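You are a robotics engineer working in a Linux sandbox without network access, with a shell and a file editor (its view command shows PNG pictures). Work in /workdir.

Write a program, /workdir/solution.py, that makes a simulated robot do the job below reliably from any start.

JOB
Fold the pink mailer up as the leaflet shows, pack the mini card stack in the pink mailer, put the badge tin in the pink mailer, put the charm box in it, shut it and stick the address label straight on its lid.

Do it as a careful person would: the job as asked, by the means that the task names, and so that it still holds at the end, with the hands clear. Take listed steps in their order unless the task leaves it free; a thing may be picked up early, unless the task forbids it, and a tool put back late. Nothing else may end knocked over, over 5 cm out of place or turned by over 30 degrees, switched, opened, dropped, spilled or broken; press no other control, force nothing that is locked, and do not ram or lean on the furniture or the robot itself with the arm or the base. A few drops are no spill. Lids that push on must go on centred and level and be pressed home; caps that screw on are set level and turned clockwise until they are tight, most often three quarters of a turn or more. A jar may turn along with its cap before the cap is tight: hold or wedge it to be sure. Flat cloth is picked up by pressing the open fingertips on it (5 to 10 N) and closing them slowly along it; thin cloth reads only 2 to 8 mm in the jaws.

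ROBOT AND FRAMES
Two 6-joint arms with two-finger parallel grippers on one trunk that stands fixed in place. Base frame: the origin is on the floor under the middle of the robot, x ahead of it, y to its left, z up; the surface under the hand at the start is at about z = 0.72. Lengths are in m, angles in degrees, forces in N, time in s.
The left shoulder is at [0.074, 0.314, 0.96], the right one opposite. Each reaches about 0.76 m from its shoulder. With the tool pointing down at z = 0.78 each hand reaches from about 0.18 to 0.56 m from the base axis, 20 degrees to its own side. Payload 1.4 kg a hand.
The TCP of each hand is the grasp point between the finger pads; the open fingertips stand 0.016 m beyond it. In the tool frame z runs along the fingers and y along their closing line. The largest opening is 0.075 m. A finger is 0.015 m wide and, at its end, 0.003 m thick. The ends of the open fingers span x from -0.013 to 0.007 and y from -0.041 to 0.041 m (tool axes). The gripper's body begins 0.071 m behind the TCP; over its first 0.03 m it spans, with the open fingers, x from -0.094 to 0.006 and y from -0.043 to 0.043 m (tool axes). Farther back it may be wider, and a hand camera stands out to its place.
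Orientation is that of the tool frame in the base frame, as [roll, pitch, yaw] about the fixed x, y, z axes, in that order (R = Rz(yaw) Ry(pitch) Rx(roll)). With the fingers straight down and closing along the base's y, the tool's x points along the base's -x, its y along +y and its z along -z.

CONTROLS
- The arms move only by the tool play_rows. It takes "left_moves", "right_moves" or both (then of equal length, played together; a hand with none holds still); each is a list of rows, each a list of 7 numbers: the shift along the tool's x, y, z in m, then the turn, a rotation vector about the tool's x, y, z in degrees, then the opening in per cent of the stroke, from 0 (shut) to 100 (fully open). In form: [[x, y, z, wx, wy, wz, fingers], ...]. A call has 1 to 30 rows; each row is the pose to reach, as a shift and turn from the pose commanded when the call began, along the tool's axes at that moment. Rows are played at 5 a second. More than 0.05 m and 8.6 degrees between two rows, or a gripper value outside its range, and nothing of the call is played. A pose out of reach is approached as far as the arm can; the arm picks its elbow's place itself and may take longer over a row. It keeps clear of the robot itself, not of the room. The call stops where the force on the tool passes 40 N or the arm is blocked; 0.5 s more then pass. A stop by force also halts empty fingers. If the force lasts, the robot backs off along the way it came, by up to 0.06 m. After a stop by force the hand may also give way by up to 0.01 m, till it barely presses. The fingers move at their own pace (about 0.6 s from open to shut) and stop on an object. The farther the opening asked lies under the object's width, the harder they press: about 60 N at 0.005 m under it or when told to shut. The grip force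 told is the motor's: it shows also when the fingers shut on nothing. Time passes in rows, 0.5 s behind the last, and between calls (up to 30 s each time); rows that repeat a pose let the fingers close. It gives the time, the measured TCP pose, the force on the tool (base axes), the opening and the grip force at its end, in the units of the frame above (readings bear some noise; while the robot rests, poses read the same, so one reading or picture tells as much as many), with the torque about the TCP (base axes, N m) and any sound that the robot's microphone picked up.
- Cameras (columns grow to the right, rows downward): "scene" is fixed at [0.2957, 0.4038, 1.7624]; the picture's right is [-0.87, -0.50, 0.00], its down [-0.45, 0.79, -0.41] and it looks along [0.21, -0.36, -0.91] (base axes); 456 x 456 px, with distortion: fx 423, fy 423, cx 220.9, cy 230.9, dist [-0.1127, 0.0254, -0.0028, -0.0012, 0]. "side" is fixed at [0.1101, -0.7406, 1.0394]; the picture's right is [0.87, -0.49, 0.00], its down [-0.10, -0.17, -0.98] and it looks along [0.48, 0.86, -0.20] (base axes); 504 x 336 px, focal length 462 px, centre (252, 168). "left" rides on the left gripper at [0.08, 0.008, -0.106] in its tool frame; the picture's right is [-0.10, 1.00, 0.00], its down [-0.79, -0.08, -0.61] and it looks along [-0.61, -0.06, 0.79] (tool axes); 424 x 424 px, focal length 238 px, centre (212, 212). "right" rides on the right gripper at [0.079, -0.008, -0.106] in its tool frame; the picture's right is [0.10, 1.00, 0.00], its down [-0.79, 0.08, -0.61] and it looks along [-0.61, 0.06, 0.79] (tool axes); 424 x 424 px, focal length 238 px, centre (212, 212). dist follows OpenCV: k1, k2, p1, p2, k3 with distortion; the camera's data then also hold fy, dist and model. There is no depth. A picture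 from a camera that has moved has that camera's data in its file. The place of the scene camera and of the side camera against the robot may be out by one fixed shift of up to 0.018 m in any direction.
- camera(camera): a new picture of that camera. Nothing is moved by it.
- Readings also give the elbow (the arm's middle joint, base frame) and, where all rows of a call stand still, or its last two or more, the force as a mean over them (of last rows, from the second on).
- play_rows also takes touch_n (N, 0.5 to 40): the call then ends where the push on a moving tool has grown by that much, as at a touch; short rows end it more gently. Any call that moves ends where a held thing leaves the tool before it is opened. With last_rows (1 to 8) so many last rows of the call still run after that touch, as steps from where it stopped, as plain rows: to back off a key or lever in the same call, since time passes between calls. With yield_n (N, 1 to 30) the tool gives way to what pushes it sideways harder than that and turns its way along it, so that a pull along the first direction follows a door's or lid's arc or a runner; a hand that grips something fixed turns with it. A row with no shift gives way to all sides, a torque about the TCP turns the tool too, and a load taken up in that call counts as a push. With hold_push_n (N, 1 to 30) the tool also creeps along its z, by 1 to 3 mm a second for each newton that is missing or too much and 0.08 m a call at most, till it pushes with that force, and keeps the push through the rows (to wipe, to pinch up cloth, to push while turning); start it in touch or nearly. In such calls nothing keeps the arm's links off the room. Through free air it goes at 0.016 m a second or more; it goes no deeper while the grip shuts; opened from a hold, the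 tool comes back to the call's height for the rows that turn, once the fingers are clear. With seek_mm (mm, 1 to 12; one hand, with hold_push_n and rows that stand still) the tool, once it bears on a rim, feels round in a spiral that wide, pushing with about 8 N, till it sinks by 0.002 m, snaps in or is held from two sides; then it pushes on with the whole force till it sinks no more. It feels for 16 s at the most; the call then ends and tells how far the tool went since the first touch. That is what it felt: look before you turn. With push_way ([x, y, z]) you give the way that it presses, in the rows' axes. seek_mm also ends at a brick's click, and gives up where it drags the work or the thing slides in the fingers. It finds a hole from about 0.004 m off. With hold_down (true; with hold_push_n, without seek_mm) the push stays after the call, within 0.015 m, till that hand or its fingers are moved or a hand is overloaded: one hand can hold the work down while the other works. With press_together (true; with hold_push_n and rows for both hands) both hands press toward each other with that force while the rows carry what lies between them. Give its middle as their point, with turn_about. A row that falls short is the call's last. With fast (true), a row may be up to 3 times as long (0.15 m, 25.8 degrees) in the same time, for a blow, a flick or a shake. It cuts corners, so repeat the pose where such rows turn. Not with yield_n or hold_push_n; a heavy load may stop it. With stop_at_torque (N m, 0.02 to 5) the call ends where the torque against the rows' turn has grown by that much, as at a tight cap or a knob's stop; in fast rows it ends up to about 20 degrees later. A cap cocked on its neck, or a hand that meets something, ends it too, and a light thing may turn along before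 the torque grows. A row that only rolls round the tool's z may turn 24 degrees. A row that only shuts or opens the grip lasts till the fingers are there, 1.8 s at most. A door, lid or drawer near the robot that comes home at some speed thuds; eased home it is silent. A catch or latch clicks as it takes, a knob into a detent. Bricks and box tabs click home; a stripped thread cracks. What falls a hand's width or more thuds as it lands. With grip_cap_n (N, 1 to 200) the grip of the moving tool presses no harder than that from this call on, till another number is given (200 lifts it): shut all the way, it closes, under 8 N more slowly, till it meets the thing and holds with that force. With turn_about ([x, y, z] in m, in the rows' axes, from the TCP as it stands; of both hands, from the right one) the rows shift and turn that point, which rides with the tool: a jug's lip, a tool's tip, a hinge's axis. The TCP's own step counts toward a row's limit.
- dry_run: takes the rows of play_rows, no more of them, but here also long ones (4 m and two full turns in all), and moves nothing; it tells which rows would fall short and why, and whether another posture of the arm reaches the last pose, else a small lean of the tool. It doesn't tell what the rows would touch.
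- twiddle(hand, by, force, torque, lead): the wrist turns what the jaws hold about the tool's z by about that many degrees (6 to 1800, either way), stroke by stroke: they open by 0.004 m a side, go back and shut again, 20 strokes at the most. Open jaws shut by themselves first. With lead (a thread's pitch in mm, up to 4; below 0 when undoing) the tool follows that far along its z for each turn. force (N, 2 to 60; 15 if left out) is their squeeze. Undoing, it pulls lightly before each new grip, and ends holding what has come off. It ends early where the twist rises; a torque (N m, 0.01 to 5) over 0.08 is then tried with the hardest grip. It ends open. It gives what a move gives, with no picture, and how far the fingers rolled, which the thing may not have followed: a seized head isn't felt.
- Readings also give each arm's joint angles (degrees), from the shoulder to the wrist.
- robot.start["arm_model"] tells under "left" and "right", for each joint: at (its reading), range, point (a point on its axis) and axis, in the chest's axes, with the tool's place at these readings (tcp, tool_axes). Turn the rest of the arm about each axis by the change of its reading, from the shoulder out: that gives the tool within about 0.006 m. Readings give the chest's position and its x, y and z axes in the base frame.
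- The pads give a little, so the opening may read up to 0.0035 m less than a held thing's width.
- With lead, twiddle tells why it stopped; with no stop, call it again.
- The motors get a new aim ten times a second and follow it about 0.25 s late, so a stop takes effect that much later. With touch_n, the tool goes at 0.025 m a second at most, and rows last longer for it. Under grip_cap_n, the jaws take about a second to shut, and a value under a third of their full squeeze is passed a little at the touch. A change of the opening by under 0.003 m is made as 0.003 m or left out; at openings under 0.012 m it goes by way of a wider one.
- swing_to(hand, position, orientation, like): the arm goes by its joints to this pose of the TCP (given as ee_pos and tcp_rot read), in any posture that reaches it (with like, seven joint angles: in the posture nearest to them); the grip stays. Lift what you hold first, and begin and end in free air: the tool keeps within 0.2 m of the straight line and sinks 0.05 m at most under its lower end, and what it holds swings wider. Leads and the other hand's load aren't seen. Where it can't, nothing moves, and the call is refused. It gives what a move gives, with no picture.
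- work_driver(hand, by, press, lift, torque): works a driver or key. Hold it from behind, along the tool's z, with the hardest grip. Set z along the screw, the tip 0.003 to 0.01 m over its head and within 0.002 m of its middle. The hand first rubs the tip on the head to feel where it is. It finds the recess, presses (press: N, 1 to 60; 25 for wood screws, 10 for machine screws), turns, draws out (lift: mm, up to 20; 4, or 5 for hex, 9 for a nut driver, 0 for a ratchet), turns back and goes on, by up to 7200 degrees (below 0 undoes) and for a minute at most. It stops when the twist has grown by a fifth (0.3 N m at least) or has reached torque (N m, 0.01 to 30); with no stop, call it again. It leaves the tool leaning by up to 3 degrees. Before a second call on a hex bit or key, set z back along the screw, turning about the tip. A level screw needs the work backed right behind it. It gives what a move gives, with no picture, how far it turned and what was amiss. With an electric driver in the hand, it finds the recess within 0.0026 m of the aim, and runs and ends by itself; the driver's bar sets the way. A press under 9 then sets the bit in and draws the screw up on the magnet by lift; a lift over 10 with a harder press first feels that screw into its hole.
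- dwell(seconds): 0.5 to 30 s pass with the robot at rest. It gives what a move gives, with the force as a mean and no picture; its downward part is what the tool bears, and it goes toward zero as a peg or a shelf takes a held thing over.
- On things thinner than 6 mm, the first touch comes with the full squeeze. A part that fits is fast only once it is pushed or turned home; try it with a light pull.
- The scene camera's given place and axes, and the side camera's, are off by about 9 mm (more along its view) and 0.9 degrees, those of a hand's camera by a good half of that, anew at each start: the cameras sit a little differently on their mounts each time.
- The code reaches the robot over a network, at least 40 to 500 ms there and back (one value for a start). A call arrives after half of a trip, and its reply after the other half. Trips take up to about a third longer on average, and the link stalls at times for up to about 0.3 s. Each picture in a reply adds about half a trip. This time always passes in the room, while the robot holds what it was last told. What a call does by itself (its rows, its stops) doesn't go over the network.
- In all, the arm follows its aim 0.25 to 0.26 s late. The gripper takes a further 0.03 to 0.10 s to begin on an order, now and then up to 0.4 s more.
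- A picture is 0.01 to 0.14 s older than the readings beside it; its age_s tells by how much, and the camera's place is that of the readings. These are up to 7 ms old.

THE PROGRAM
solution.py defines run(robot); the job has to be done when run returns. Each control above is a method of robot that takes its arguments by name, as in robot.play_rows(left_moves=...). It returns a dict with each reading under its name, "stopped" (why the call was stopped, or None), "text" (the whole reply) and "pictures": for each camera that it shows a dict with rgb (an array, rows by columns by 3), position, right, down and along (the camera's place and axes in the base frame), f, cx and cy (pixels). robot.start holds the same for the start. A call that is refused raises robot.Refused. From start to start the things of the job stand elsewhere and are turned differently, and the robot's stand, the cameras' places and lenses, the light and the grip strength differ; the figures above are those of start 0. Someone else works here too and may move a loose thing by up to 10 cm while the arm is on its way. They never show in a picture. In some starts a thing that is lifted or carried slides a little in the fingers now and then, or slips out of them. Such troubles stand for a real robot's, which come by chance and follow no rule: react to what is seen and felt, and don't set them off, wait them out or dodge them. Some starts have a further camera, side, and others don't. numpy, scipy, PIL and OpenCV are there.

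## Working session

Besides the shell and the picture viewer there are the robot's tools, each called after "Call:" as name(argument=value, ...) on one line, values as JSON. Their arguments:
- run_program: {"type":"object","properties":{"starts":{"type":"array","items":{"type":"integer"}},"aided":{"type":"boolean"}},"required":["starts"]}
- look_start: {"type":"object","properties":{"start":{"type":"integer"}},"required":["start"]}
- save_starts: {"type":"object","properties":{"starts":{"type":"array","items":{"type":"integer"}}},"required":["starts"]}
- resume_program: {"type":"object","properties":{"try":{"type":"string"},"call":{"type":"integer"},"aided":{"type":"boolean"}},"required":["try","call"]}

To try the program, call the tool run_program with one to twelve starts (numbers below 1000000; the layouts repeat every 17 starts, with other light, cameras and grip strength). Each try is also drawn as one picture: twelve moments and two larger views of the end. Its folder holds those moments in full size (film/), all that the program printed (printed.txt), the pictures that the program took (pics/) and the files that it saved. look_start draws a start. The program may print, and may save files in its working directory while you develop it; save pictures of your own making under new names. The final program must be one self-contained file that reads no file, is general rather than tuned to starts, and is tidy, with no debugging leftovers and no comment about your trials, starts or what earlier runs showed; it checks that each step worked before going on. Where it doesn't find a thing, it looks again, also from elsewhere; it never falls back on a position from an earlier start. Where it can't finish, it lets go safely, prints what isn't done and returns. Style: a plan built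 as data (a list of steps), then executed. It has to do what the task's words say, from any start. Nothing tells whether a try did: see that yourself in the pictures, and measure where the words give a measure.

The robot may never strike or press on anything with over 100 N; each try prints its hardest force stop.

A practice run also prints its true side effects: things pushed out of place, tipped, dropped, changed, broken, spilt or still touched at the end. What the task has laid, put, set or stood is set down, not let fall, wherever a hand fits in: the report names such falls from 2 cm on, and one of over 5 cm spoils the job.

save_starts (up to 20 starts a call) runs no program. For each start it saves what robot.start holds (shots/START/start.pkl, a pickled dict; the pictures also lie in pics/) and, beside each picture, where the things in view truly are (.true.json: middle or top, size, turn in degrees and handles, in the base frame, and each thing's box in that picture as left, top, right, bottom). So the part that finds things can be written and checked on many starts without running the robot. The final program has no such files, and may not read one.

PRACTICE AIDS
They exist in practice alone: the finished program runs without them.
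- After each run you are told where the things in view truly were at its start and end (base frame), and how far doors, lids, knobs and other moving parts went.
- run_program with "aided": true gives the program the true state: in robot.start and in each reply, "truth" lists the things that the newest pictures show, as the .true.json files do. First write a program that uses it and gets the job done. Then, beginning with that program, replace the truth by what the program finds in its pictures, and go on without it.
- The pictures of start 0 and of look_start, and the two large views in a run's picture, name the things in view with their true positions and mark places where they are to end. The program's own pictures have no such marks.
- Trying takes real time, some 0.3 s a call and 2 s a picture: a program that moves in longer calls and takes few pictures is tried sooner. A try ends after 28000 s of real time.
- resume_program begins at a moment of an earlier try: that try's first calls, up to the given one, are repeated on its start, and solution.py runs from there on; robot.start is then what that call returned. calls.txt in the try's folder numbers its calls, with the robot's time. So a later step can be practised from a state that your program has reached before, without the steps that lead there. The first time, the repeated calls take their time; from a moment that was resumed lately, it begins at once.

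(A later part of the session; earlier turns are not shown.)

```bash
cd /workdir && cat src/a_geom.py src/b_arm.py
```

```text
"""Fold the pink mailer, pack it, shut it and label it.

Lengths are in millimetres, angles in degrees, forces in newtons; poses are 4 x 4 matrices.
The mailer's own frame has x toward the lid, y to the left and z up from the table.
"""
from collections import namedtuple

import cv2
import numpy as np
from scipy.ndimage import map_coordinates
from scipy.optimize import least_squares
from scipy.spatial.transform import Rotation

TABLE = 720.0
CARD = 3.0
LEFT, RIGHT = 1, -1
FRONT, BACK = -1, 1
SIDE = {LEFT: "left", RIGHT: "right"}
END = {FRONT: "front", BACK: "back"}


class Trouble(Exception):
    """A step could not be carried out or did not have its effect."""


class OutOfReach(Trouble):
    """The robot ended a move to keep clear of itself or of a joint's end."""


# ---------------------------------------------------------------- geometry

def vec(*values):
    return np.array(values, float)


def sin(angle):
    return np.sin(np.radians(angle))


def cos(angle):
    return np.cos(np.radians(angle))


def atan(y, x):
    return np.degrees(np.arctan2(y, x))


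def wrap(angle, period=360):
    return (angle + period / 2) % period - period / 2


def unit(v):
    return v / np.linalg.norm(v, axis=-1, keepdims=True)


def turn(axis, angle):
    """Rotation(s) about the x (0), y (1) or z (2) axis."""
    i, j = (axis + 1) % 3, (axis + 2) % 3
    pose = np.tile(np.eye(4), np.shape(angle) + (1, 1))
    pose[..., i, i] = pose[..., j, j] = cos(angle)
    pose[..., j, i] = sin(angle)
    pose[..., i, j] = -sin(angle)
    return pose


def shift(x=0.0, y=0.0, z=0.0):
    pose = np.tile(np.eye(4), np.broadcast(x, y, z).shape + (1, 1))
    pose[..., 0, 3], pose[..., 1, 3], pose[..., 2, 3] = x, y, z
    return pose


def pose_of(six):
    """Pose from a shift and a rotation vector."""
    pose = shift(*six[:3])
    pose[:3, :3] = Rotation.from_rotvec(six[3:], degrees=True).as_matrix()
    return pose


def six_of(pose):
    return np.r_[pose[:3, 3], Rotation.from_matrix(pose[:3, :3]).as_rotvec(degrees=True)]


def apply(pose, points):
    return np.asarray(points, float) @ np.swapaxes(pose[..., :3, :3], -1, -2) + (
        pose[..., None, :3, 3] if np.ndim(points) > 1 else pose[..., :3, 3])


def about(point, rotation):
    return shift(*point) @ rotation @ shift(*-np.asarray(point, float))


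def flat_pose(x, y, heading, z=TABLE):
    return shift(x, y, z) @ turn(2, heading)


def camera_pose(picture):
    pose = shift(*1000 * np.array(picture["position"]))
    pose[:3, :3] = Rotation.from_matrix(np.transpose([picture["right"], picture["down"], picture["along"]])).as_matrix()
    return pose


def heading_of(pose):
    return atan(pose[1, 0], pose[0, 0])


def attitude(fin, toward=0.0, lean=0.0):
    """Fingers down with the gripper's body toward `fin`, then tipped by `lean` toward `toward`."""
    return turn(2, toward) @ turn(1, -np.asarray(lean)) @ turn(2, np.subtract(fin, toward)) @ turn(1, 180)


def grid(*ranges):
    """All combinations of the given values, one array for each range."""
    return [a.ravel() for a in np.meshgrid(*[np.asarray(r, float) for r in ranges], indexing="ij")]


inv = np.linalg.inv


# ---------------------------------------------------------------- the mailer

Panel = namedtuple("Panel", "parent hinge outline")
HALF_DEPTH, WALL_HEIGHT, LID_DEPTH = 51.5, 63.3, 99.8
EAR_HINGE, OUTER_HINGE, WING_HINGE = 84.9, 88.25, 77.3
CHAIN_END = 218.6


def mailer_panels():
    """Each panel's hinge on its parent, and its outline (out from the hinge, along the hinge)."""
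    def strip(length, near, far=None):
        return [(0, -near), (length, -(far or near)), (length, far or near), (0, near)]

    def mirrored(outline, sign):
        return [(u, sign * v) for u, v in outline][::sign]

    ear = [(0, 3.3), (43, 3.3), (47, 7), (47, 44.8), (21.2, 59.7), (0, 59.7)]
    wing = [(0, 0.8), (12, 5.4), (24, 11.2), (38, 23.6), (53.4, 43.6), (53.4, 73.3), (0, 92.5)]
    tuck = [(0, -72.5), (38.5, -72.5), (50.5, -67.5), (55.5, -55.5), (55.5, 55.5), (50.5, 67.5), (38.5, 72.5), (0, 72.5)]
    table = [
        ("base", None, (0, 0, 0), [(u - HALF_DEPTH, v) for u, v in strip(2 * HALF_DEPTH, OUTER_HINGE)]),
        ("front wall", "base", (-HALF_DEPTH, 0, 180), strip(62.5, EAR_HINGE)),
        ("back wall", "base", (HALF_DEPTH, 0, 0), strip(WALL_HEIGHT, EAR_HINGE)),
        ("lid", "back wall", (WALL_HEIGHT, 0, 0), strip(LID_DEPTH, WING_HINGE)),
        ("tuck flap", "lid", (LID_DEPTH, 0, 0), tuck)]
    for s, side in SIDE.items():
        table += [(f"{side} {end} ear", f"{end} wall", (0, e * s * EAR_HINGE, e * s * 90), mirrored(ear, -e * s))
                  for e, end in END.items()]
        table += [
            (f"{side} outer wall", "base", (0, s * OUTER_HINGE, s * 90), strip(63, 53)),
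            (f"{side} wall top", f"{side} outer wall", (63, 0, 0), strip(7, 49)),
            (f"{side} inner wall", f"{side} wall top", (7, 0, 0), strip(60.4, 49, 46)),
            (f"{side} lid wing", "lid", (0, s * WING_HINGE, s * 90), mirrored(wing, -s))]
    return {name: Panel(parent, flat_pose(*hinge, z=0 if parent else CARD / 2), np.array(outline, float))
            for name, parent, hinge, outline in table}


PANELS = mailer_panels()


def beside(panel, points):
    """How far points, given in a panel's frame, lie outside its outline."""
    outline = PANELS[panel].outline
    normals = unit(np.roll(outline, -1, 0) - outline)[:, ::-1] * (1, -1)
    return (points[..., :2] @ normals.T - (normals * outline).sum(1)).max(-1)


class Mailer:
    """Where the mailer stands and how far each of its hinges is folded."""

    def __init__(self, pose, angles=None):
        self.pose = pose
        self.angles = {**dict.fromkeys(PANELS, 0.0), **(angles or {})}

    def folded(self, angles, pose=None):
        return Mailer(self.pose if pose is None else pose, {**self.angles, **angles})

    def frames(self):
        frames = {None: self.pose}
        for name, panel in PANELS.items():
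            frames[name] = frames[panel.parent] @ panel.hinge @ turn(1, -self.angles[name])
        del frames[None]
        return frames

    def point(self, panel, out, along, above=0.0):
        """A point given on a panel; `above` counts from the card's middle toward its inner face."""
        return apply(self.frames()[panel], vec(out, along, above))

    def distance(self, points, without=()):
        nearest = np.full(points.shape[:-1], np.inf)
        for name, frame in self.frames().items():
            if name not in without:
                local = (points - frame[:3, 3]) @ frame[:3, :3]
                nearest = np.minimum(nearest, np.hypot(np.maximum(beside(name, local), 0), local[..., 2]))
        return nearest - CARD / 2


class Block:
    """An upright box that the arms have to keep clear of."""

    def __init__(self, pose, size):
        self.pose, self.size = pose, np.asarray(size, float)

    def distance(self, points):
        beyond = np.abs((points - self.pose[:3, 3]) @ self.pose[:3, :3]) - self.size / 2
        return np.linalg.norm(np.maximum(beyond, 0), axis=-1) + np.minimum(beyond.max(-1), 0)
# ---------------------------------------------------------------- the arms

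JOINTS = [0, 1, 3, 4, 5, 6]
JOINT_RANGE = np.array([[-148, -88, 2, -88, 2, -118], [173, 118, 175, 88, 178, 118]], float)
JOINT_STIFFNESS = vec(80, 80, 80, 20, 20, 20) * 1000 * np.pi / 180
JOINT_FRICTION = vec(0.27, 0.68, 0.42, 0.4, 0.5, 0.4)
JOINT_SAG = vec(0, 0.025, 0.076, 0.464, 0.229, 0) / 1000
JOINT_PLAY = vec(0, 0.12, 0.08, 0.15, 0.33, 0)
UPPER_ARM, FOREARM, WRIST, TOOL = vec(0, 0, 264), vec(245, 0, 60), vec(74, 0, 0), vec(44, 0, 166.4)
OPEN = 75.0
FINGERTIP = vec(1, 0, 16)
BEAM = Block(shift(55, 0, 825), (215, 800, 68))

FREE = np.zeros(6)
Way = namedtuple("Way", "pose grip force", defaults=(None, FREE))


def wrench(force, offset=(0, 0, 0)):
    """A force that acts this far from the middle of the fingertips, and its moment about that."""
    return np.concatenate(np.broadcast_arrays(force, np.cross(offset, force)), -1)


def gripper_balls(opening, side):
    """Centres and radii of balls that fill the gripper."""
    finger = [(5.5 - 0.14 * h, 16 - h, 1.5 + 0.14 * h) for h in (2, 6, 10.5, 16, 22.5, 30, 39, 50, 63)]
    finger += [(-4.5, 14, 1.6), (-12, 2, 2), (-20, -12, 2.5), (-28, -25, 3), (-52, -37, 3), (-80, -46, 3), (-90, -53, 4),
               (-14, -25, 5), (-25, -40, 7), (-50, -49, 6)]
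    balls = [(x, s * (opening / 2 + r), z, r) for x, z, r in finger for s in (1, -1)]
    balls += [(x, y, -69, 15) for x in (-7, -32, -56, -81) for y in (-30, 0, 30)]
    balls += [(-44, 0, -110, 31), (-44, 0, -140, 31), (10, 8 * side, -122, 8), (35, 8 * side, -118, 8),
              (60, 8 * side, -114, 8), (85, 8 * side, -111, 18)]
    balls = np.array(balls, float)
    return balls[:, :3], balls[:, 3]


ARM_BALLS = {4: vec((0, 0, 0, 33), (0, 0, 34, 33), (4, 0, 68, 32)),
             3: vec((2, -12, 2, 43), (0, 14, 0, 38), (48, 0, 58, 35), (48, 0, 0, 38)),
             2: vec((40, 0, 40, 44), (78, 0, 55, 38), (120, 0, 57, 34), (160, 0, 60, 36), (205, 0, 62, 40)),
             1: vec((0, 0, 260, 52), (0, 0, 205, 38), (0, 0, 160, 38), (0, 0, 115, 38))}
ARM_RADII = np.concatenate([balls[:, 3] for balls in ARM_BALLS.values()])
BEHIND_TIP = np.r_[FINGERTIP[2] - gripper_balls(0, 1)[0][:, 2], np.full(len(ARM_RADII), 200.0)]


class Arm:
    """One arm: its kinematics as read and as calibrated, and what it was last told."""

    def __init__(self, side, start):
        self.side, self.name = side, SIDE[side]
        self.foot = shift(*1000 * np.add(start["chest position"], start["arm_model"][self.name]["point"][0]))
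        self.foot[2, 3] = 1000 * start["chest position"][2]
        self.signs = vec(-side, 1, 1, 1, side, -side)
        self.errors = np.zeros(18)      # joint offsets, the foot's pose, the camera's pose on the tool
        self.read(start)
        self.lens = inv(self.reading) @ camera_pose(start["pictures"][self.name])
        self.command, self.aim = self.reading, self.joints
        self.grip, self.force, self.drift = min(OPEN, self.width), FREE, np.zeros(6)

    def read(self, reply):
        self.reading = shift(*1000 * np.array(reply[self.name + "_ee_pos"]))
        self.reading[:3, :3] = Rotation.from_euler("xyz", reply[self.name + "_tcp_rot"], degrees=True).as_matrix()
        self.joints = self.inverse(self.reading)[0]
        self.width = 1000 * reply[self.name + "_grip_width"]
        self.load = np.array(reply[self.name + "_contact_force"])

    def links(self, joints):
        """Frames of the six links and of the tool, as the motors reckon them."""
        a = np.moveaxis((joints - vec(0, 0, 90, 0, 90, 0)) * self.signs, -1, 0)
        frames = [self.foot @ turn(2, a[0])]
        for offset, axis, angle in zip((vec(20, 0, 0), UPPER_ARM, FOREARM, WRIST, np.zeros(3)), (1, 1, 1, 2, 0), a[1:]):
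            frames.append(frames[-1] @ shift(*offset) @ turn(axis, angle))
        return frames + [frames[-1] @ turn(1, 90) @ shift(*TOOL)]

    def inverse(self, pose):
        """Joint angles for tool poses as the motors reckon them, and how far these stay inside the arm's range."""
        wrist = inv(self.foot) @ pose @ shift(*-TOOL) @ turn(1, -90)
        swing = atan(wrist[..., 1, 3], wrist[..., 0, 3])
        m = turn(2, -swing) @ wrist
        pitch = atan(-m[..., 2, 0], m[..., 0, 0])
        pitch = np.where(pitch < -120, pitch + 360, pitch)
        out, up = m[..., 0, 3] - 20 - WRIST[0] * cos(pitch), m[..., 2, 3] + WRIST[0] * sin(pitch)
        upper, fore, span = UPPER_ARM[2], np.linalg.norm(FOREARM), np.hypot(out, up)
        bend = np.degrees(np.arccos(np.clip((span ** 2 - upper ** 2 - fore ** 2) / (2 * upper * fore), -1, 1)))
        shoulder = atan(out, up) - atan(fore * sin(bend), upper + fore * cos(bend))
        elbow = bend - atan(FOREARM[0], FOREARM[2])
        joints = np.stack([swing, shoulder, elbow, pitch - shoulder - elbow,
                           np.degrees(np.arcsin(np.clip(m[..., 1, 0], -1, 1))), atan(-m[..., 1, 2], m[..., 1, 1])], -1)
        joints = joints * self.signs + vec(0, 0, 90, 0, 90, 0)
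        room = np.minimum(joints - JOINT_RANGE[0], JOINT_RANGE[1] - joints)
        room[..., 4] -= 12
        return joints, np.minimum(room.min(-1), np.minimum(bend - 18, (upper + fore - span) / 2))

    def torques(self, frames, point, force, first=6):
        """Joint torques of a force and moment at a point that the joints before `first` carry."""
        arms = np.stack([f[..., :3, 3] for f in frames[:6]], -2)
        axes = np.stack([f[..., :3, axis] for f, axis in zip(frames, (2, 1, 1, 1, 2, 0))], -2)
        moments = np.cross(point[..., None, :] - arms, force[..., None, :3]) + force[..., None, 3:]
        return (axes * moments).sum(-1) * self.signs * (np.arange(6) < first)

    def sag(self, joints, force=FREE):
        """How far the links hang off their motors under their own weight while the tool pushes with this force."""
        f = self.links(joints)
        masses = [(1, UPPER_ARM / 2, 1.3), (2, FOREARM / 2, 0.9), (3, WRIST / 2, 0.45),
                  (6, vec(-44, 0, -170), 0.35), (6, vec(-35, 0, -90), 0.6)]
        weight = sum(self.torques(f, apply(f[i], at), wrench(vec(0, 0, -9.81 * kg)), min(i + 1, 6)) for i, at, kg in masses)
        weight = weight - self.torques(f, apply(f[6], FINGERTIP), force)
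        return JOINT_SAG * weight + JOINT_PLAY * np.tanh(weight / 100)

    def mounting(self):
        return self.foot @ pose_of(self.errors[6:12]) @ inv(self.foot)

    def true_lens(self):
        return shift(*self.errors[12:15]) @ self.lens @ pose_of(np.r_[0, 0, 0, self.errors[15:]])

    def true_links(self, joints, force=FREE):
        return [self.mounting() @ f for f in self.links(joints + self.errors[:6] + self.sag(joints, force))]

    def solve(self, pose):
        """Motor angles that truly bring the tool to these poses, and their room to the limits."""
        joints, room = self.inverse(inv(self.mounting()) @ pose)
        joints = joints - self.errors[:6] - self.sag(joints)
        return joints, np.minimum(room, np.minimum(joints - JOINT_RANGE[0], JOINT_RANGE[1] - joints).min(-1))

    @property
    def pose(self):
        return self.true_links(self.joints, self.force)[-1]

    @property
    def target(self):
        return self.true_links(self.aim)[-1]

    def balls(self, links, opening):
        centres, radii = gripper_balls(opening, self.side)
        parts = [apply(links[6], centres)] + [apply(links[i], balls[:, :3]) for i, balls in ARM_BALLS.items()]
        return np.concatenate(parts, -2), np.r_[radii, ARM_RADII]

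    def strained(self, joints, force):
        """The motors' aim that makes the soft joints stand at these angles and push with this force."""
        if not np.any(force):
            return joints
        frames = self.links(joints)
        bend = self.torques(frames, apply(frames[6], FINGERTIP), force) / JOINT_STIFFNESS
        return joints + bend + self.sag(joints) - self.sag(joints, force)

    def compensated(self, joints, force):
        """The pose to command for these angles and this force, with a lead for the joints' friction."""
        self.drift = np.clip(self.drift + (joints - self.aim) / 0.15, -1, 1)
        self.aim, self.force = joints, force
        aim = self.strained(joints, force) + JOINT_FRICTION * self.drift
        return self.links(np.clip(aim, JOINT_RANGE[0] + 0.5, JOINT_RANGE[1] - 0.5))[-1]
```

```bash
cd /workdir && cat src/c_cell.py
```

```text
# ---------------------------------------------------------------- moving

Stage = namedtuple("Stage", "poses opening mailer touches cost force other", defaults=((), 0.0, FREE, None))
ALONE = ()
ATTITUDES = np.concatenate([attitude(*grid(range(0, 360, 20), np.arange(count) * 360 / count, [lean]))
                            for lean, count in ((0, 1), (12, 6), (24, 12), (36, 16), (48, 18), (60, 22), (70, 24), (80, 24))])
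UP = vec(0, 0, 1)
PARK = {s: shift(320, s * 400, 950) @ attitude(0) for s in SIDE}


def pick(stage, index):
    """A stage reduced to some of its variants."""
    return stage._replace(**{field: np.asarray(getattr(stage, field))[index] for field, depth in (("poses", 2), ("cost", 0), ("force", 1))
                             if np.ndim(getattr(stage, field)) > depth})


def picks(stages, indices):
    return [pick(stage, index) for stage, index in zip(stages, np.broadcast_to(indices, len(stages)))]


def placed(attitudes, point, tool_point=FINGERTIP):
    """Tool poses with these attitudes that put a point of the tool at a point of the room."""
    poses = np.array(attitudes)
    poses[..., :3, 3] = point - poses[..., :3, :3] @ tool_point
    return poses


def apart(points, centres, radii):
    """How far each point lies from the nearest of some balls."""
    squares = (points ** 2).sum(-1)[..., None] + (centres ** 2).sum(-1) - 2 * points @ centres.T
    return (np.sqrt(np.abs(squares)) - radii).min(-1)


class Cell:
    """The robot and what is known of the things round it."""

    def __init__(self, robot):
        self.robot = robot
        self.arms = {side: Arm(side, robot.start) for side in SIDE}
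        self.mailer = None
        self.blocks = {}
        self.scene_error = np.zeros(6)
        self.sounds = []
        self.effort = 0.0       # what speaks against the move that was planned last
        self.caution = 0.0      # added to the distance that the arms keep from the robot itself

    def call(self, control, **arguments):
        reply = getattr(self.robot, control)(**arguments)
        if "time_s" in reply:
            for arm in self.arms.values():
                arm.read(reply)
        self.sounds += [reply["sound"]] if reply.get("sound") else []
        return reply

    def wait(self, seconds):
        self.call("dwell", seconds=seconds)

    def anchor(self, side):
        """Make the commanded pose the one where the hand is, after a call that did not run to its end."""
        arm = self.arms[side]
        arm.command, arm.aim, arm.force, arm.drift = arm.reading, arm.joints, FREE, np.zeros(6)
        try:
            self.call("swing_to", hand=arm.name, position=(arm.command[:3, 3] / 1000).tolist(),
                      orientation=Rotation.from_matrix(arm.command[:3, :3]).as_euler("xyz", degrees=True).tolist())
        except self.robot.Refused:
            pass

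    def play(self, tracks, **options):
        """Play, for one hand or both, lists of (joint angles, opening, force)."""
        count = max(map(len, tracks.values()))
        limit = vec(49, 8.4) * (3 if options.get("fast") else 1)
        last = {side: self.arms[side].command for side in tracks}
        rows = []
        for i in range(count):
            steps, grips = {}, {}
            for side, track in tracks.items():
                joints, grips[side], force = track[min(i, len(track) - 1)]
                steps[side] = six_of(inv(last[side]) @ self.arms[side].compensated(joints, force))
            parts = int(max(np.linalg.norm(s.reshape(2, 3), axis=1) @ np.diag(1 / limit) @ e for s in steps.values() for e in np.eye(2))) + 1
            rows += [{side: (last[side] @ pose_of(steps[side] * (k + 1) / parts), grips[side]) for side in tracks} for k in range(parts)]
            last = {side: pose for side, (pose, _) in rows[-1].items()}
        for chunk in (rows[i:i + 30] for i in range(0, len(rows), 30)):
            moves = {}
            for side in tracks:
                arm = self.arms[side]
                moves[arm.name + "_moves"] = [[*(six_of(inv(arm.command) @ row[side][0]) / (1000, 1000, 1000, 1, 1, 1)).tolist(),
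                                               float(row[side][1] * 100 / OPEN)] for row in chunk]
            reply = self.call("play_rows", **moves, **options)
            for side, (pose, grip) in chunk[-1].items():
                self.arms[side].command, self.arms[side].grip = pose, grip
            if reply["stopped"] or any("out of reach" in key for key in reply):
                for side in tracks:
                    self.anchor(side)
                if reply["stopped"]:
                    raise Trouble(f"a move ended early ({reply['stopped']})")
                self.caution = min(self.caution + 10, 30)
                raise OutOfReach("a move fell short")

    def track(self, side, ways, pace, after=()):
        """Rows along straight lines through the ways, `pace` millimetres apart at most, from here or after other rows."""
        arm = self.arms[side]
        joints, grip, force = after[-1] if after else (arm.aim, arm.grip, arm.force)
        pose, rows = arm.true_links(joints)[-1], []
        for way in ways:
            goal = pose if way.pose is None else way.pose
            step = six_of(shift(*-FINGERTIP) @ inv(pose) @ goal @ shift(*FINGERTIP))
            push = way.force - force
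            count = int(max(np.linalg.norm(step[:3]) / pace, np.linalg.norm(step[3:]) / min(0.9 * pace, 24), np.linalg.norm(push[:3]) / 5) + 0.999) or 1
            new_grip = grip if way.grip is None else way.grip
            for share in np.arange(1, count + 1) / count:
                joints, room = arm.solve(pose @ about(FINGERTIP, pose_of(step * share)))
                if room < -3:
                    raise Trouble(f"the {arm.name} hand cannot reach along its way")
                rows.append((joints, new_grip if new_grip < grip else grip + (new_grip - grip) * share, force + push * share))
            pose, grip, force = goal, new_grip, force + push
        return rows

    def move(self, side, *ways, pace=10, rest=0, **options):
        rows = self.track(side, ways, pace)
        self.play({side: rows + rows[-1:] * rest}, **options)

    def margins(self, side, joints, stage, at_least=-np.inf):
        """By how much the arm keeps the distance that it should from each thing, for one posture or several."""
        arm, other = self.arms[side], self.arms[-side]
        centres, radii = arm.balls(arm.true_links(joints), stage.opening)
        aimed = arm.balls(arm.links(arm.strained(joints, stage.force)), stage.opening)[0]
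        gaps = {"table": (centres[..., 2] - TABLE, np.clip(0.2 * (BEHIND_TIP - 30), -6, 12)),
                "beam": (np.minimum(BEAM.distance(centres), BEAM.distance(aimed) - self.caution), 16)}
        gaps.update({name: (block.distance(centres), np.clip(BEHIND_TIP / 2, 8, 22))
                     for name, block in self.blocks.items() if name not in stage.touches})
        if stage.other is not ALONE:
            theirs, opening, force = stage.other or (other.aim, other.grip, other.force)
            gaps["other arm"] = (np.minimum(apart(centres, *other.balls(other.true_links(theirs), opening)),
                                            apart(aimed, *other.balls(other.links(other.strained(theirs, force)), opening))
                                            - self.caution), np.where(BEHIND_TIP < 200, 16, 26))
        if stage.mailer is not None:
            fingers = BEHIND_TIP < 75
            gap = np.empty(centres.shape[:-1])
            gap[..., fingers] = stage.mailer.distance(centres[..., fingers, :], stage.touches)
            gap[..., ~fingers] = stage.mailer.distance(centres[..., ~fingers, :])
            gaps["mailer"] = (gap + 7 * np.minimum(gap - radii, 0), np.clip(0.25 * (BEHIND_TIP - 14), -3, 14))
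        return {name: (gap - radii - np.maximum(wanted, at_least)).min(-1) for name, (gap, wanted) in gaps.items()}

    def rate(self, side, stage):
        """Joint angles of a stage's poses, and what speaks against each of them (infinite where it is impossible)."""
        joints, room = self.arms[side].solve(stage.poses)
        cost = np.where(room > 1, stage.cost + np.maximum(9 - room, 0) ** 2 / 10, np.inf)
        if np.isfinite(cost).any():
            among = np.isfinite(cost)
            short = np.maximum(-np.array(list(self.margins(side, joints[among], pick(stage, among)).values())), 0)
            cost[among] += np.where(short.max(0) < 12, (short ** 2).sum(0) / 4, np.inf)
        return joints, cost

    def best(self, side, stages):
        """Of several variants of a move, each given as one pose in every stage, the one in reach that keeps clearest."""
        solved = [self.arms[side].solve(stage.poses) for stage in stages]
        total = np.where(np.min([room for _, room in solved], axis=0) > 1, 0, np.inf)
        for (before, _), (after, _) in zip(solved, solved[1:]):
            total[np.abs(after - before).max(1) > 100] = np.inf
        for stage in stages:
            among = np.flatnonzero(np.isfinite(total))
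            if len(among):
                total[among] += self.rate(side, pick(stage, among))[1]
        if not np.isfinite(total).any():
            raise Trouble(f"no clear way for the {SIDE[side]} hand")
        self.effort = total.min()
        return total.argmin()

    def choose(self, side, stages):
        return picks(stages, self.best(side, stages))

    def thread(self, side, stages, alike=0):
        """Which pose to take from each stage, so that the arm keeps clear and moves least on the way through them.

        The first `alike` stages take the same variant as the one that follows them.
        """
        layers, total, before = [], np.zeros(1), None
        for stage in stages[alike:]:
            joints, cost = self.rate(side, stage)
            if before is None:
                cost = cost + sum(self.rate(side, earlier._replace(cost=0.0))[1] for earlier in stages[:alike])
            among = np.flatnonzero(np.isfinite(cost))
            if not len(among):
                raise Trouble(f"no clear way for the {SIDE[side]} hand")
            joints = joints[among]
            step = np.zeros((len(among), 1))
            if before is not None:
                step = ((joints ** 2).sum(1)[:, None] + (before ** 2).sum(1) - 2 * joints @ before.T) / 250
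            sums = np.where(step < 25, step + step ** 2 / 20, np.inf) + total
            layers.append((among, sums.argmin(1)))
            total, before = sums.min(1) + cost[among], joints
            if not np.isfinite(total).any():
                raise Trouble(f"no smooth way for the {SIDE[side]} hand")
        index, chosen, self.effort = total.argmin(), [], total.min()
        for among, previous in layers[::-1]:
            chosen.insert(0, among[index])
            index = previous[index]
        return chosen[:1] * alike + chosen

    def follow(self, side, stages, **options):
        self.move(side, *[Way(stage.poses, stage.opening, stage.force) for stage in stages], **options)

    def route(self, side, goal, opening):
        """Corners of a path, straight in the joints, that keeps clear of everything."""
        arm = self.arms[side]
        start = arm.aim

        def margins(joints):
            return np.min(list(self.margins(side, joints, Stage(None, opening, self.mailer), 14).values()), axis=0)

        def advance(a, b):
            """The share of the way from a to b that is clear; less room will do near the path's two ends."""
            shares = np.linspace(0, 1, int(np.abs(b - a).max() / 2.5) + 2)
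            path = a + np.outer(shares, b - a)
            need = np.min([np.full(len(path), 4.0)] + [m - 2 + 0.4 * np.abs(path - end).max(1) for end, m in ends], axis=0)
            blocked = np.flatnonzero(margins(path) < need)
            return shares[max(blocked[0] - 2, 0)] if len(blocked) else 1.0

        def grow(tree, toward, most):
            branch = min(tree, key=lambda nodes: np.linalg.norm(nodes[-1] - toward))
            step = toward - branch[-1]
            step *= min(1, most / (np.linalg.norm(step) + 1e-6))
            share = advance(branch[-1], branch[-1] + step)
            if share:
                tree.append(branch + [branch[-1] + share * step])
            return share

        ends = list(zip((start, goal), margins(np.array([start, goal]))))
        trees, random = ([[start]], [[goal]]), np.random.default_rng(0)
        anchors = np.array([start, goal, (start + goal) / 2, arm.solve(PARK[side])[0]])
        joined = grow(trees[0], goal, np.inf) == 1
        for i in range(1500):
            if joined:
                break
            sample = anchors[random.integers(4)] + random.normal(size=6) * random.uniform(5, 35) + vec(0, -12, 0, 0, 0, 0)
            if grow(trees[i % 2], np.clip(sample, JOINT_RANGE[0] + (5, 5, 10, 5, 15, 5), JOINT_RANGE[1] - (5, 5, 5, 5, 15, 5)), 40):
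                joined = grow(trees[1 - i % 2], trees[i % 2][-1][-1], np.inf) == 1
        if not joined:
            raise Trouble(f"no free path for the {arm.name} hand")
        nodes = trees[0][-1] + trees[1][-1][-2::-1]
        corners = [nodes.pop(0)]
        while nodes:
            skipped = next((i for i in range(len(nodes) - 1, 0, -1) if advance(corners[-1], nodes[i]) == 1), 0)
            corners.append(nodes[skipped])
            nodes = nodes[skipped + 1:]
        return corners

    def travel(self, side, pose, grip=None, pace=12, tries=3):
        """Go through free air to a pose."""
        arm = self.arms[side]
        grip = arm.grip if grip is None else grip
        corners = self.route(side, arm.solve(pose)[0], max(grip, arm.grip))
        rows = []
        for a, b in zip(corners, corners[1:]):
            count = int(np.linalg.norm((b - a) * (1.5, 1.5, 1.5, 1, 1, 0.8)) / pace) + 2
            shares = np.arange(1, count + 1) / count
            rows += [(a + (b - a) * share, grip, FREE) for share in 0.5 * shares + 0.25 * (1 - cos(180 * shares))]
        try:
            self.play({side: rows}, fast=True)
        except OutOfReach:
            if tries == 1:
                raise
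            self.travel(side, pose, grip, pace, tries - 1)

    def park(self, side):
        self.travel(side, PARK[side])
```

```bash
cd /workdir && cat src/d_see.py
```

```text
# ---------------------------------------------------------------- seeing the mailer

class Picture:
    """A picture, its camera's pose, and how pink each of its pixels is."""

    def __init__(self, data):
        self.rgb = np.asarray(data["rgb"], np.float32)
        self.focal, self.centre = vec(data["f"], data.get("fy", data["f"])), vec(data["cx"], data["cy"]) - 0.5
        self.distortion = np.zeros(5) if data.get("dist") is None else data["dist"]
        self.pose = self.given = camera_pose(data)
        red, green, blue = np.moveaxis(cv2.GaussianBlur(self.rgb, (0, 0), 0.6), -1, 0)
        magenta = np.sqrt(red * blue) - green
        clear = (magenta > 0.12 * green + 3) & (red > blue) & (red > 70)
        self.pink = magenta / (np.median(magenta[clear]) if clear.sum() > 200 else 35)
        dark = (red < 0.42 * np.percentile(red, 85)) & (self.pink < 0.4)
        self.hidden = cv2.dilate(cv2.morphologyEx(dark.astype(np.uint8), cv2.MORPH_OPEN, np.ones((6, 6))), np.ones((7, 7)))
        self.hidden[[0, 1, -2, -1]] = self.hidden[:, [0, 1, -2, -1]] = 1

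    @property
    def eye(self):
        return self.pose[:3, 3]

    def project(self, points):
        local = (points - self.eye) @ self.pose[:3, :3]
        x, y = np.moveaxis(np.clip(local[..., :2] / np.maximum(local[..., 2:], 1), -1.3, 1.3), -1, 0)
        k1, k2, p1, p2, k3 = self.distortion
        r = x * x + y * y
        radial = 1 + r * (k1 + r * (k2 + r * k3))
        return np.stack([x * radial + 2 * p1 * x * y + p2 * (r + 2 * x * x),
                         y * radial + 2 * p2 * x * y + p1 * (r + 2 * y * y)], -1) * self.focal + self.centre

    def at(self, image, pixels, order=1):
        return map_coordinates(image, np.moveaxis(pixels[..., ::-1], -1, 0), order=order, mode="nearest")

    def hide(self, centres, radii):
        """Mark the pixels that these balls cover."""
        depths = (centres - self.eye) @ self.pose[:3, 2]
        for pixel, radius, depth in zip(self.project(centres), radii, depths):
            if depth > 1.5 * radius + 20:
                cv2.circle(self.hidden, tuple(int(round(p)) for p in pixel), int(self.focal[0] * (radius + 2) / depth + 1), 1, -1)


def card_model():
    """Points along all panels' outlines with their outward directions, and the planes that bound each panel."""
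    owners, points, outward, planes = [], [], [], np.tile(vec(0, 0, 0, -1), (len(PANELS), 10, 1))
    for index, panel in enumerate(PANELS.values()):
        planes[index, :2] = (0, 0, 1, -CARD / 2), (0, 0, -1, -CARD / 2)
        for k, (a, b) in enumerate(zip(panel.outline, np.roll(panel.outline, -1, 0))):
            normal = np.r_[unit(b - a)[::-1] * (1, -1), 0]
            planes[index, 2 + k] = np.r_[normal, -normal[:2] @ a]
            count = int(np.linalg.norm(b - a) / 5)
            for share in (np.arange(count) + 0.5) / max(count, 1):
                owners.append(index), points.append(np.r_[a + (b - a) * share, 0]), outward.append(normal)
    return np.array(owners), np.array(points), np.array(outward), planes


OWNERS, OUTLINE, OUTWARD, PLANES = card_model()


def carried_by(hinge):
    """The panels that turn with a hinge."""
    names = [hinge]
    for name, panel in PANELS.items():
        names += [name] * (panel.parent in names)
    return names


CARRIED = {hinge: np.isin(list(PANELS), carried_by(hinge)) for hinge in PANELS}
Edges = namedtuple("Edges", "owners points outward pixels normals slopes")


def first_hits(frames, eye, points):
    """For the lines of sight through points: the panel met first (-1 for none), and whether on one of its faces."""
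    planes = (PLANES @ inv(frames)).reshape(-1, 4).astype(np.float32)
    rates = ((points - eye).astype(np.float32) @ planes[:, :3].T).reshape(-1, *PLANES.shape[:2])
    rates[np.abs(rates) < 1e-6] = 1e-6
    crossings = -(planes @ np.r_[eye, 1].astype(np.float32)).reshape(PLANES.shape[:2]) / rates
    entries, exits = np.where(rates < 0, crossings, 0), np.where(rates > 0, crossings, np.inf).min(-1)
    depths = entries.max(-1)
    depths[depths >= exits] = np.inf
    panels, rays = depths.argmin(1), np.arange(len(points))
    met = np.isfinite(depths[rays, panels])
    return np.where(met, panels, -1), met & (entries[rays, panels].argmax(-1) < 2)


def visible_edges(picture, mailer, among=slice(None)):
    """The points at which a pink face should border on something else in a picture."""
    frames = np.array(list(mailer.frames().values()))
    owners, own = OWNERS[among], frames[OWNERS[among]]
    points = own[:, :3, 3] + np.einsum("nij,nj->ni", own[:, :3, :3], OUTLINE[among])
    outward = np.einsum("nij,nj->ni", own[:, :3, :3], OUTWARD[among])
    points += own[:, :3, 2] * CARD / 2 * np.sign(((picture.eye - points) * own[:, :3, 2]).sum(1))[:, None]
    pixels = picture.project(points)
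    rates = np.stack([picture.project(points + step) - pixels for step in np.eye(3)], -1)
    along = np.einsum("nij,nj->ni", rates, np.cross(own[:, :3, 2], outward))
    normals = unit(along[:, ::-1] * (1, -1) + 1e-9)
    slopes = np.einsum("ni,nij->nj", normals, rates)
    scale = (slopes * outward).sum(1, keepdims=True)
    edges = Edges(owners, points, outward, pixels, normals * np.sign(scale), slopes * np.sign(scale))
    keep = np.flatnonzero((picture.at(picture.hidden, pixels, 0) == 0) & (np.abs(scale[:, 0]) > 0.15) & (np.linalg.norm(along, axis=1) > 0.15))
    step = outward[keep] / np.abs(scale[keep])
    keep = keep[(seen := ~first_hits(frames, picture.eye, points[keep] + 2.4 * step)[1])]
    inside, face = first_hits(frames, picture.eye, points[keep] - 2 * step[seen])
    return Edges(*[field[keep[face & (inside == owners[keep])]] for field in edges])


def edge_offsets(picture, edges, reach):
    """How far outward of each expected edge the pink ends in the picture, and how clearly."""
    steps = np.arange(-reach - 2, reach + 2.1, 0.5)
    pixels = edges.pixels[:, None] + steps[:, None] * edges.normals[:, None]
    pink = picture.at(picture.pink, pixels)
    capped = np.clip(pink, 0, 0.8) / 0.8
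    clearness = (capped[:, :-8] + capped[:, 1:-7] + capped[:, 2:-6]) / 3 - np.minimum(capped[:, 6:-2], capped[:, 8:])
    fall = pink[:, 2:-6] - pink[:, 6:-2]
    rating = np.clip(clearness, 0, 1) * np.clip(fall, 0, 1.5) * np.exp(-(steps[4:-4] / reach) ** 2) * (picture.at(picture.hidden, pixels[:, 4:-4], 0) == 0)
    rows, best = np.arange(len(pink)), np.clip(rating.argmax(1), 1, len(steps) - 10)
    before, peak, after = (fall[rows, best + k] for k in (-1, 0, 1))
    offsets = steps[4 + best] + np.clip(0.25 * (after - before) / np.maximum(2 * peak - before - after, 1e-3), -0.75, 0.75)
    return offsets, np.clip(clearness[rows, best], 0, 1) * (rating[rows, best] > 0.03)


def agreement(picture, mailer, among=slice(None), reach=2.5):
    """For each edge point that should be in view, how well the picture bears it out (0 to 1)."""
    offsets, clearness = edge_offsets(picture, visible_edges(picture, mailer, among), reach)
    return np.clip(clearness / 0.6, 0, 1) / (1 + (offsets / (0.7 * reach)) ** 4)


def search(picture, mailer, distance, angle):
    """The mailer moved over the table, by up to this distance and angle, to where its outline suits the picture best."""
    pink = np.where(picture.hidden, 0.5, np.clip(picture.pink * 2 - 0.5, 0, 1)).astype(np.float32)
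    frames = np.array(list(mailer.frames().values()))
    points = frames[OWNERS, :3, 3] + np.einsum("nij,nj->ni", frames[OWNERS, :3, :3], OUTLINE)
    outward = np.einsum("nij,nj->ni", frames[OWNERS, :3, :3], OUTWARD)
    rim = np.flatnonzero(first_hits(frames, picture.eye, points + 10 * outward)[0] < 0)
    rim = rim[::len(rim) // 120 + 1]
    pairs = apply(inv(mailer.pose), np.concatenate([points[rim] - 9 * outward[rim], points[rim] + 9 * outward[rim]]))
    pose, scale = mailer.pose, picture.focal[0] / np.linalg.norm(picture.eye - mailer.pose[:3, 3])
    for step in (14, 6, 2.5):
        x, y, heading = grid(*[np.arange(-(n := np.ceil(most / size)), n + 1) * size
                               for most, size in ((distance, step), (distance, step), (angle, step / 3))])
        poses = shift(x, y) @ about(pose[:3, 3], turn(2, heading)) @ pose
        blurred = cv2.GaussianBlur(pink, (0, 0), 0.5 * step * scale)
        ratings = [picture.at(blurred, picture.project(apply(part, pairs)), 0) @ np.repeat([1, -1], len(rim))
                   for part in np.array_split(poses, len(poses) // 2000 + 1)]
        pose, distance, angle = poses[np.concatenate(ratings).argmax()], step, step / 2
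    return mailer.folded({}, pose)


def fit(picture, mailer, spread, hinges, reaches=(10, 7, 5, 4, 3, 3), start=None):
    """The mailer adjusted to a picture's edges, and the information that these hold on its pose and the named hinges.

    `spread` tells how unsure its pose is (shifts and turns in its own frame), `hinges` how unsure each angle.
    """
    weights, state = np.r_[spread, list(hinges.values())] ** -2.0, start or mailer
    for reach in reaches:
        edges, frames = visible_edges(picture, state), state.frames()
        offsets, clearness = edge_offsets(picture, edges, reach)
        turning = [np.radians(np.cross(edges.points - frame[:3, 3], edges.slopes) @ frame[:3, :3])
                   for frame in [state.pose] + [frames[name] for name in hinges]]
        rates = np.column_stack([edges.slopes @ state.pose[:3, :3], turning[0]]
                                + [-rate[:, 1] * CARRIED[name][edges.owners] for name, rate in zip(hinges, turning[1:])])
        known = np.r_[six_of(inv(mailer.pose) @ state.pose), [state.angles[name] - mailer.angles[name] for name in hinges]]
        change = np.zeros(len(weights))
        for tolerance in np.linspace(reach, max(reach / 4, 0.8), 5):
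            trust = 0.4 * clearness ** 2 / (1 + ((offsets - rates @ change) / tolerance) ** 2) ** 2
            information = rates.T @ (trust[:, None] * rates)
            change = np.linalg.solve(information + np.diag(weights), rates.T @ (trust * offsets) - weights * known)
        state = state.folded({name: state.angles[name] + step for name, step in zip(hinges, change[6:])}, state.pose @ pose_of(change[:6]))
    return state, information


# ---------------------------------------------------------------- calibrating

ARM_SPREAD = np.repeat(vec(2, 2, 10, 1, 6, 0.6), 3)
SCENE_SPREAD = np.repeat(vec(14, 1.0), 3)
HAND_JITTER = np.repeat(vec(0.7, 0.2), 3)
SEEN_FINGERTIPS = vec((4.7, -39.2, 14.8), (4.7, 39.2, 14.8))
LINE_OF_SIGHT = unit(vec(-0.3, 0, 1))
Sighting = namedtuple("Sighting", "side picture joints mailer weight")


def photograph(cell, side=None):
    """A picture of one hand's camera or of the scene camera, with the camera's calibrated pose and the arms marked."""
    name = SIDE.get(side, "scene")
    for _ in range(4 if side else 0):
        before = cell.arms[side].reading
        cell.wait(0.5)
        if np.abs(cell.arms[side].reading - before).max() < 1:
            break
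    picture = Picture(cell.call("camera", camera=name)["pictures"][name])
    picture.pose = cell.arms[side].pose @ cell.arms[side].true_lens() if side else picture.given @ pose_of(cell.scene_error)
    for other in set(SIDE) - {side}:
        arm = cell.arms[other]
        links = arm.true_links(arm.joints)
        picture.hide(*arm.balls(links, arm.width))
        for a, b in zip(links[1:3], links[2:4]):
            picture.hide(np.linspace(a[:3, 3], b[:3, 3], 10), np.full(10, 35))
    return picture


def viewing(cell, side, point, distances, attitudes, cost=0.0):
    """The best of the poses in which a hand's camera sees a point from one of these distances, clear of the fingers."""
    lens = cell.arms[side].lens[:3, 3]
    poses = np.concatenate([placed(attitudes, point, lens + distance * LINE_OF_SIGHT) for distance in distances])
    cost = (cost + np.zeros((len(distances), len(attitudes))) + np.arange(len(distances))[:, None]).ravel()
    return cell.choose(side, [Stage(poses, OPEN, cell.mailer, (), cost), Stage(shift(z=-35) @ poses, OPEN, cell.mailer)])[0].poses


def fingertip_pixels(pictures, arm):
    """Where the open fingers end in a hand's pictures; they are what stays dark in all of them."""
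    light = np.percentile([picture.rgb.max(2) for picture in pictures], 75, axis=0).astype(np.float32)
    found = []
    for u, v in pictures[0].project(apply(pictures[0].pose @ inv(arm.lens), SEEN_FINGERTIPS)).astype(int) - 45:
        window = cv2.resize(light[v:v + 100, u:u + 90], None, fx=4, fy=4)
        labels = cv2.connectedComponents((window < (np.percentile(window, 2) + np.median(window[:200])) / 2).astype(np.uint8))[1]
        rows, columns = np.nonzero(labels == np.bincount(labels[-1], minlength=2)[1:].argmax() + 1)
        if not len(rows) or rows.min() == 0:
            raise Trouble(f"the {arm.name} hand's fingertips are not seen")
        found.append((u + (columns[rows < rows.min() + 5].mean() + 0.5) / 4 - 0.5, v + rows.min() / 4 - 0.5))
    return np.array(found)


def sight(cell, side):
    """How the flat mailer lies before a camera, and how much that finding counts; None if it is not made out."""
    picture = photograph(cell, side)
    mailer, information = fit(picture, cell.mailer, (40, 40, 20, 4, 4, 8), {}, (16, 12, 9, 6, 4, 3, 2, 2), search(picture, cell.mailer, 42, 9))
    borne_out = agreement(picture, mailer)
    if borne_out.sum() < 35 or borne_out.mean() < 0.7:
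        return None
    doubt = inv(information + 1e-4 * np.eye(6))
    if side:
        tool = inv(mailer.pose) @ cell.arms[side].pose
        lever = np.transpose([six_of(tool @ pose_of(step) @ inv(tool)) for step in np.diag(HAND_JITTER)])
        doubt += lever @ lever.T
    return Sighting(side, picture, side and cell.arms[side].joints, inv(picture.pose) @ mailer.pose, inv(np.linalg.cholesky(doubt)))


def explain(cell, sightings, fingertips):
    """Adjust the arms, the cameras and the mailer's place to all sightings; tells how badly each is then met."""
    def misfits(values):
        cell.arms[LEFT].errors, cell.arms[RIGHT].errors, cell.scene_error, place = np.split(values, (18, 36, 42))
        cell.mailer = Mailer(flat_pose(*place))
        cameras = {None: iter([s.picture.given @ pose_of(cell.scene_error) for s in sightings if not s.side])}
        for side in {s.side for s in sightings} - {None}:
            arm = cell.arms[side]
            cameras[side] = iter(arm.true_links(np.array([s.joints for s in sightings if s.side == side]))[-1] @ arm.true_lens())
        parts = [s.weight @ six_of(inv(next(cameras[s.side]) @ s.mailer) @ cell.mailer.pose) for s in sightings]
        for side, (picture, pixels) in fingertips.items():
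            seen = picture.project(apply(picture.pose @ inv(cell.arms[side].true_lens()), SEEN_FINGERTIPS))
            parts.append((seen - pixels).ravel() / 0.5)
        return np.concatenate(parts + [values[:42] / np.r_[ARM_SPREAD, ARM_SPREAD, SCENE_SPREAD]])

    start = np.r_[cell.arms[LEFT].errors, cell.arms[RIGHT].errors, cell.scene_error, cell.mailer.pose[:2, 3], heading_of(cell.mailer.pose)]
    best = least_squares(misfits, start, loss="soft_l1", f_scale=2.5, x_scale="jac", max_nfev=8).x
    return np.linalg.norm(misfits(best)[:6 * len(sightings)].reshape(-1, 6), axis=1)


def varied_views(cell, side, count):
    """Poses for looking at the flat mailer whose joint angles differ as much as they can."""
    attitudes = ATTITUDES[-ATTITUDES[:, 2, 2] > cos(50)]
    lens = cell.arms[side].lens[:3, 3]
    poses = np.concatenate([placed(attitudes, apply(cell.mailer.pose, vec(x, side * y, 0)), lens + 250 * LINE_OF_SIGHT)
                            for x, y in ((-40, 0), (0, 90), (60, 0), (110, 40))])
    joints, cost = cell.rate(side, Stage(poses, OPEN, cell.mailer))
    good = np.flatnonzero(cost + cell.rate(side, Stage(shift(z=-45) @ poses, OPEN, cell.mailer))[1] < 1)
    if len(good) < count:
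        raise Trouble(f"the {SIDE[side]} hand cannot get a view of the mailer")
    chosen = [good[np.linalg.norm(joints[good] - np.median(joints[good], axis=0), axis=1).argmin()]]
    while len(chosen) < count:
        chosen.append(good[np.linalg.norm((joints[good, None] - joints[chosen]) * (1, 1, 1, 1, 1, 0.6), axis=2).min(1).argmax()])
    return poses[chosen[:1] + sorted(chosen[1:], key=lambda i: joints[i, 5])]


def calibrate(cell):
    """Find the flat mailer and, by looking at it from many sides, the errors of the arms and of the cameras."""
    for side in SIDE:
        cell.park(side)
    cell.mailer = search(photograph(cell), Mailer(flat_pose(360, -90, 0)), 240, 54)
    sightings, fingertips = [sight(cell, None)], {}
    if sightings[0] is None:
        raise Trouble("the flat mailer is not seen")
    for side in SIDE:
        for pose in varied_views(cell, side, 7):
            cell.travel(side, pose, OPEN)
            sightings += filter(None, [sight(cell, side)])
            misfits = explain(cell, sightings, fingertips)
        pictures = [s.picture for s in sightings if s.side == side]
        if len(pictures) < 5:
            raise Trouble(f"the {SIDE[side]} camera has too few good views of the mailer")
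        fingertips[side] = pictures[0], fingertip_pixels(pictures, cell.arms[side])
        cell.park(side)
    misfits = explain(cell, sightings + list(filter(None, [sight(cell, None)])), fingertips)
    say("   misfits", misfits)
    if np.sort(misfits)[-2] > 6 or misfits[[0, -1]].max() > 6:
        raise Trouble("the pictures of the mailer do not agree")


# ---------------------------------------------------------------- following the mailer

def swept(picture, mailer, paths):
    """Of several ways in which the mailer may be folded, the one that the picture bears out best."""
    return mailer.folded(max(paths, key=lambda angles: (agreement(picture, mailer.folded(angles), reach=3) - 0.4).sum()))


def span(hinge, low, high):
    """Angles of a hinge between two bounds, in steps that suit the length of what it carries."""
    step = 2 if hinge in ("back wall", "lid") or "outer" in hinge else 3.5
    return [{hinge: angle} for angle in np.arange(low, high + 1, step)]


def follow_mailer(picture, mailer, choices, moved, height):
    """The mailer as a picture shows it, how well it does, and how unsure the pose and the angles then are."""
    hinges = {name: 0.7 + angle / 25 for name, angle in list(mailer.angles.items())[1:] if angle > 2}
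    hinges.update({name: 12 for paths in choices for name in paths[0]})
    spread = np.r_[moved, moved, height, height / 3, height / 3, moved / 2]
    state = search(picture, mailer, moved, moved / 3) if moved > 10 else mailer
    state = fit(picture, state, spread, hinges, (10, 7, 5))[0]
    for paths in choices:
        state = swept(picture, state, paths + [{}])
    guess = mailer.folded({name: state.angles[name] for paths in choices for name in paths[0]})
    state, information = fit(picture, guess, spread, hinges, (5, 4, 3, 3), state)
    doubts = np.sqrt(np.diag(inv(information + np.diag(np.r_[spread, list(hinges.values())] ** -2.0))))
    return state, agreement(picture, state), dict(zip(hinges, doubts[6:]), pose=np.linalg.norm(doubts[[0, 1, 5]]))


def look(cell, side=None, choices=(), moved=14.0):
    """Bring the model of the mailer up to date with a new picture; tells how unsure its pose and angles remain.

    `choices` are lists of ways in which parts of it may be folded. If it is not where it was, it is looked for.
    """
    picture = photograph(cell, side)
    for reach in (moved, 130):
        guess = cell.mailer if reach == moved else search(photograph(cell), cell.mailer, reach, 36)
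        state, borne_out, doubts = follow_mailer(picture, guess, choices, max(moved, 14 * (reach != moved)), 3.0 if side else 0.7)
        cell.looked(picture, state, borne_out, doubts)
        if borne_out.sum() > 25 and borne_out.mean() > 0.6:
            cell.mailer = state
            return doubts
    raise Trouble("the mailer is not made out")
```

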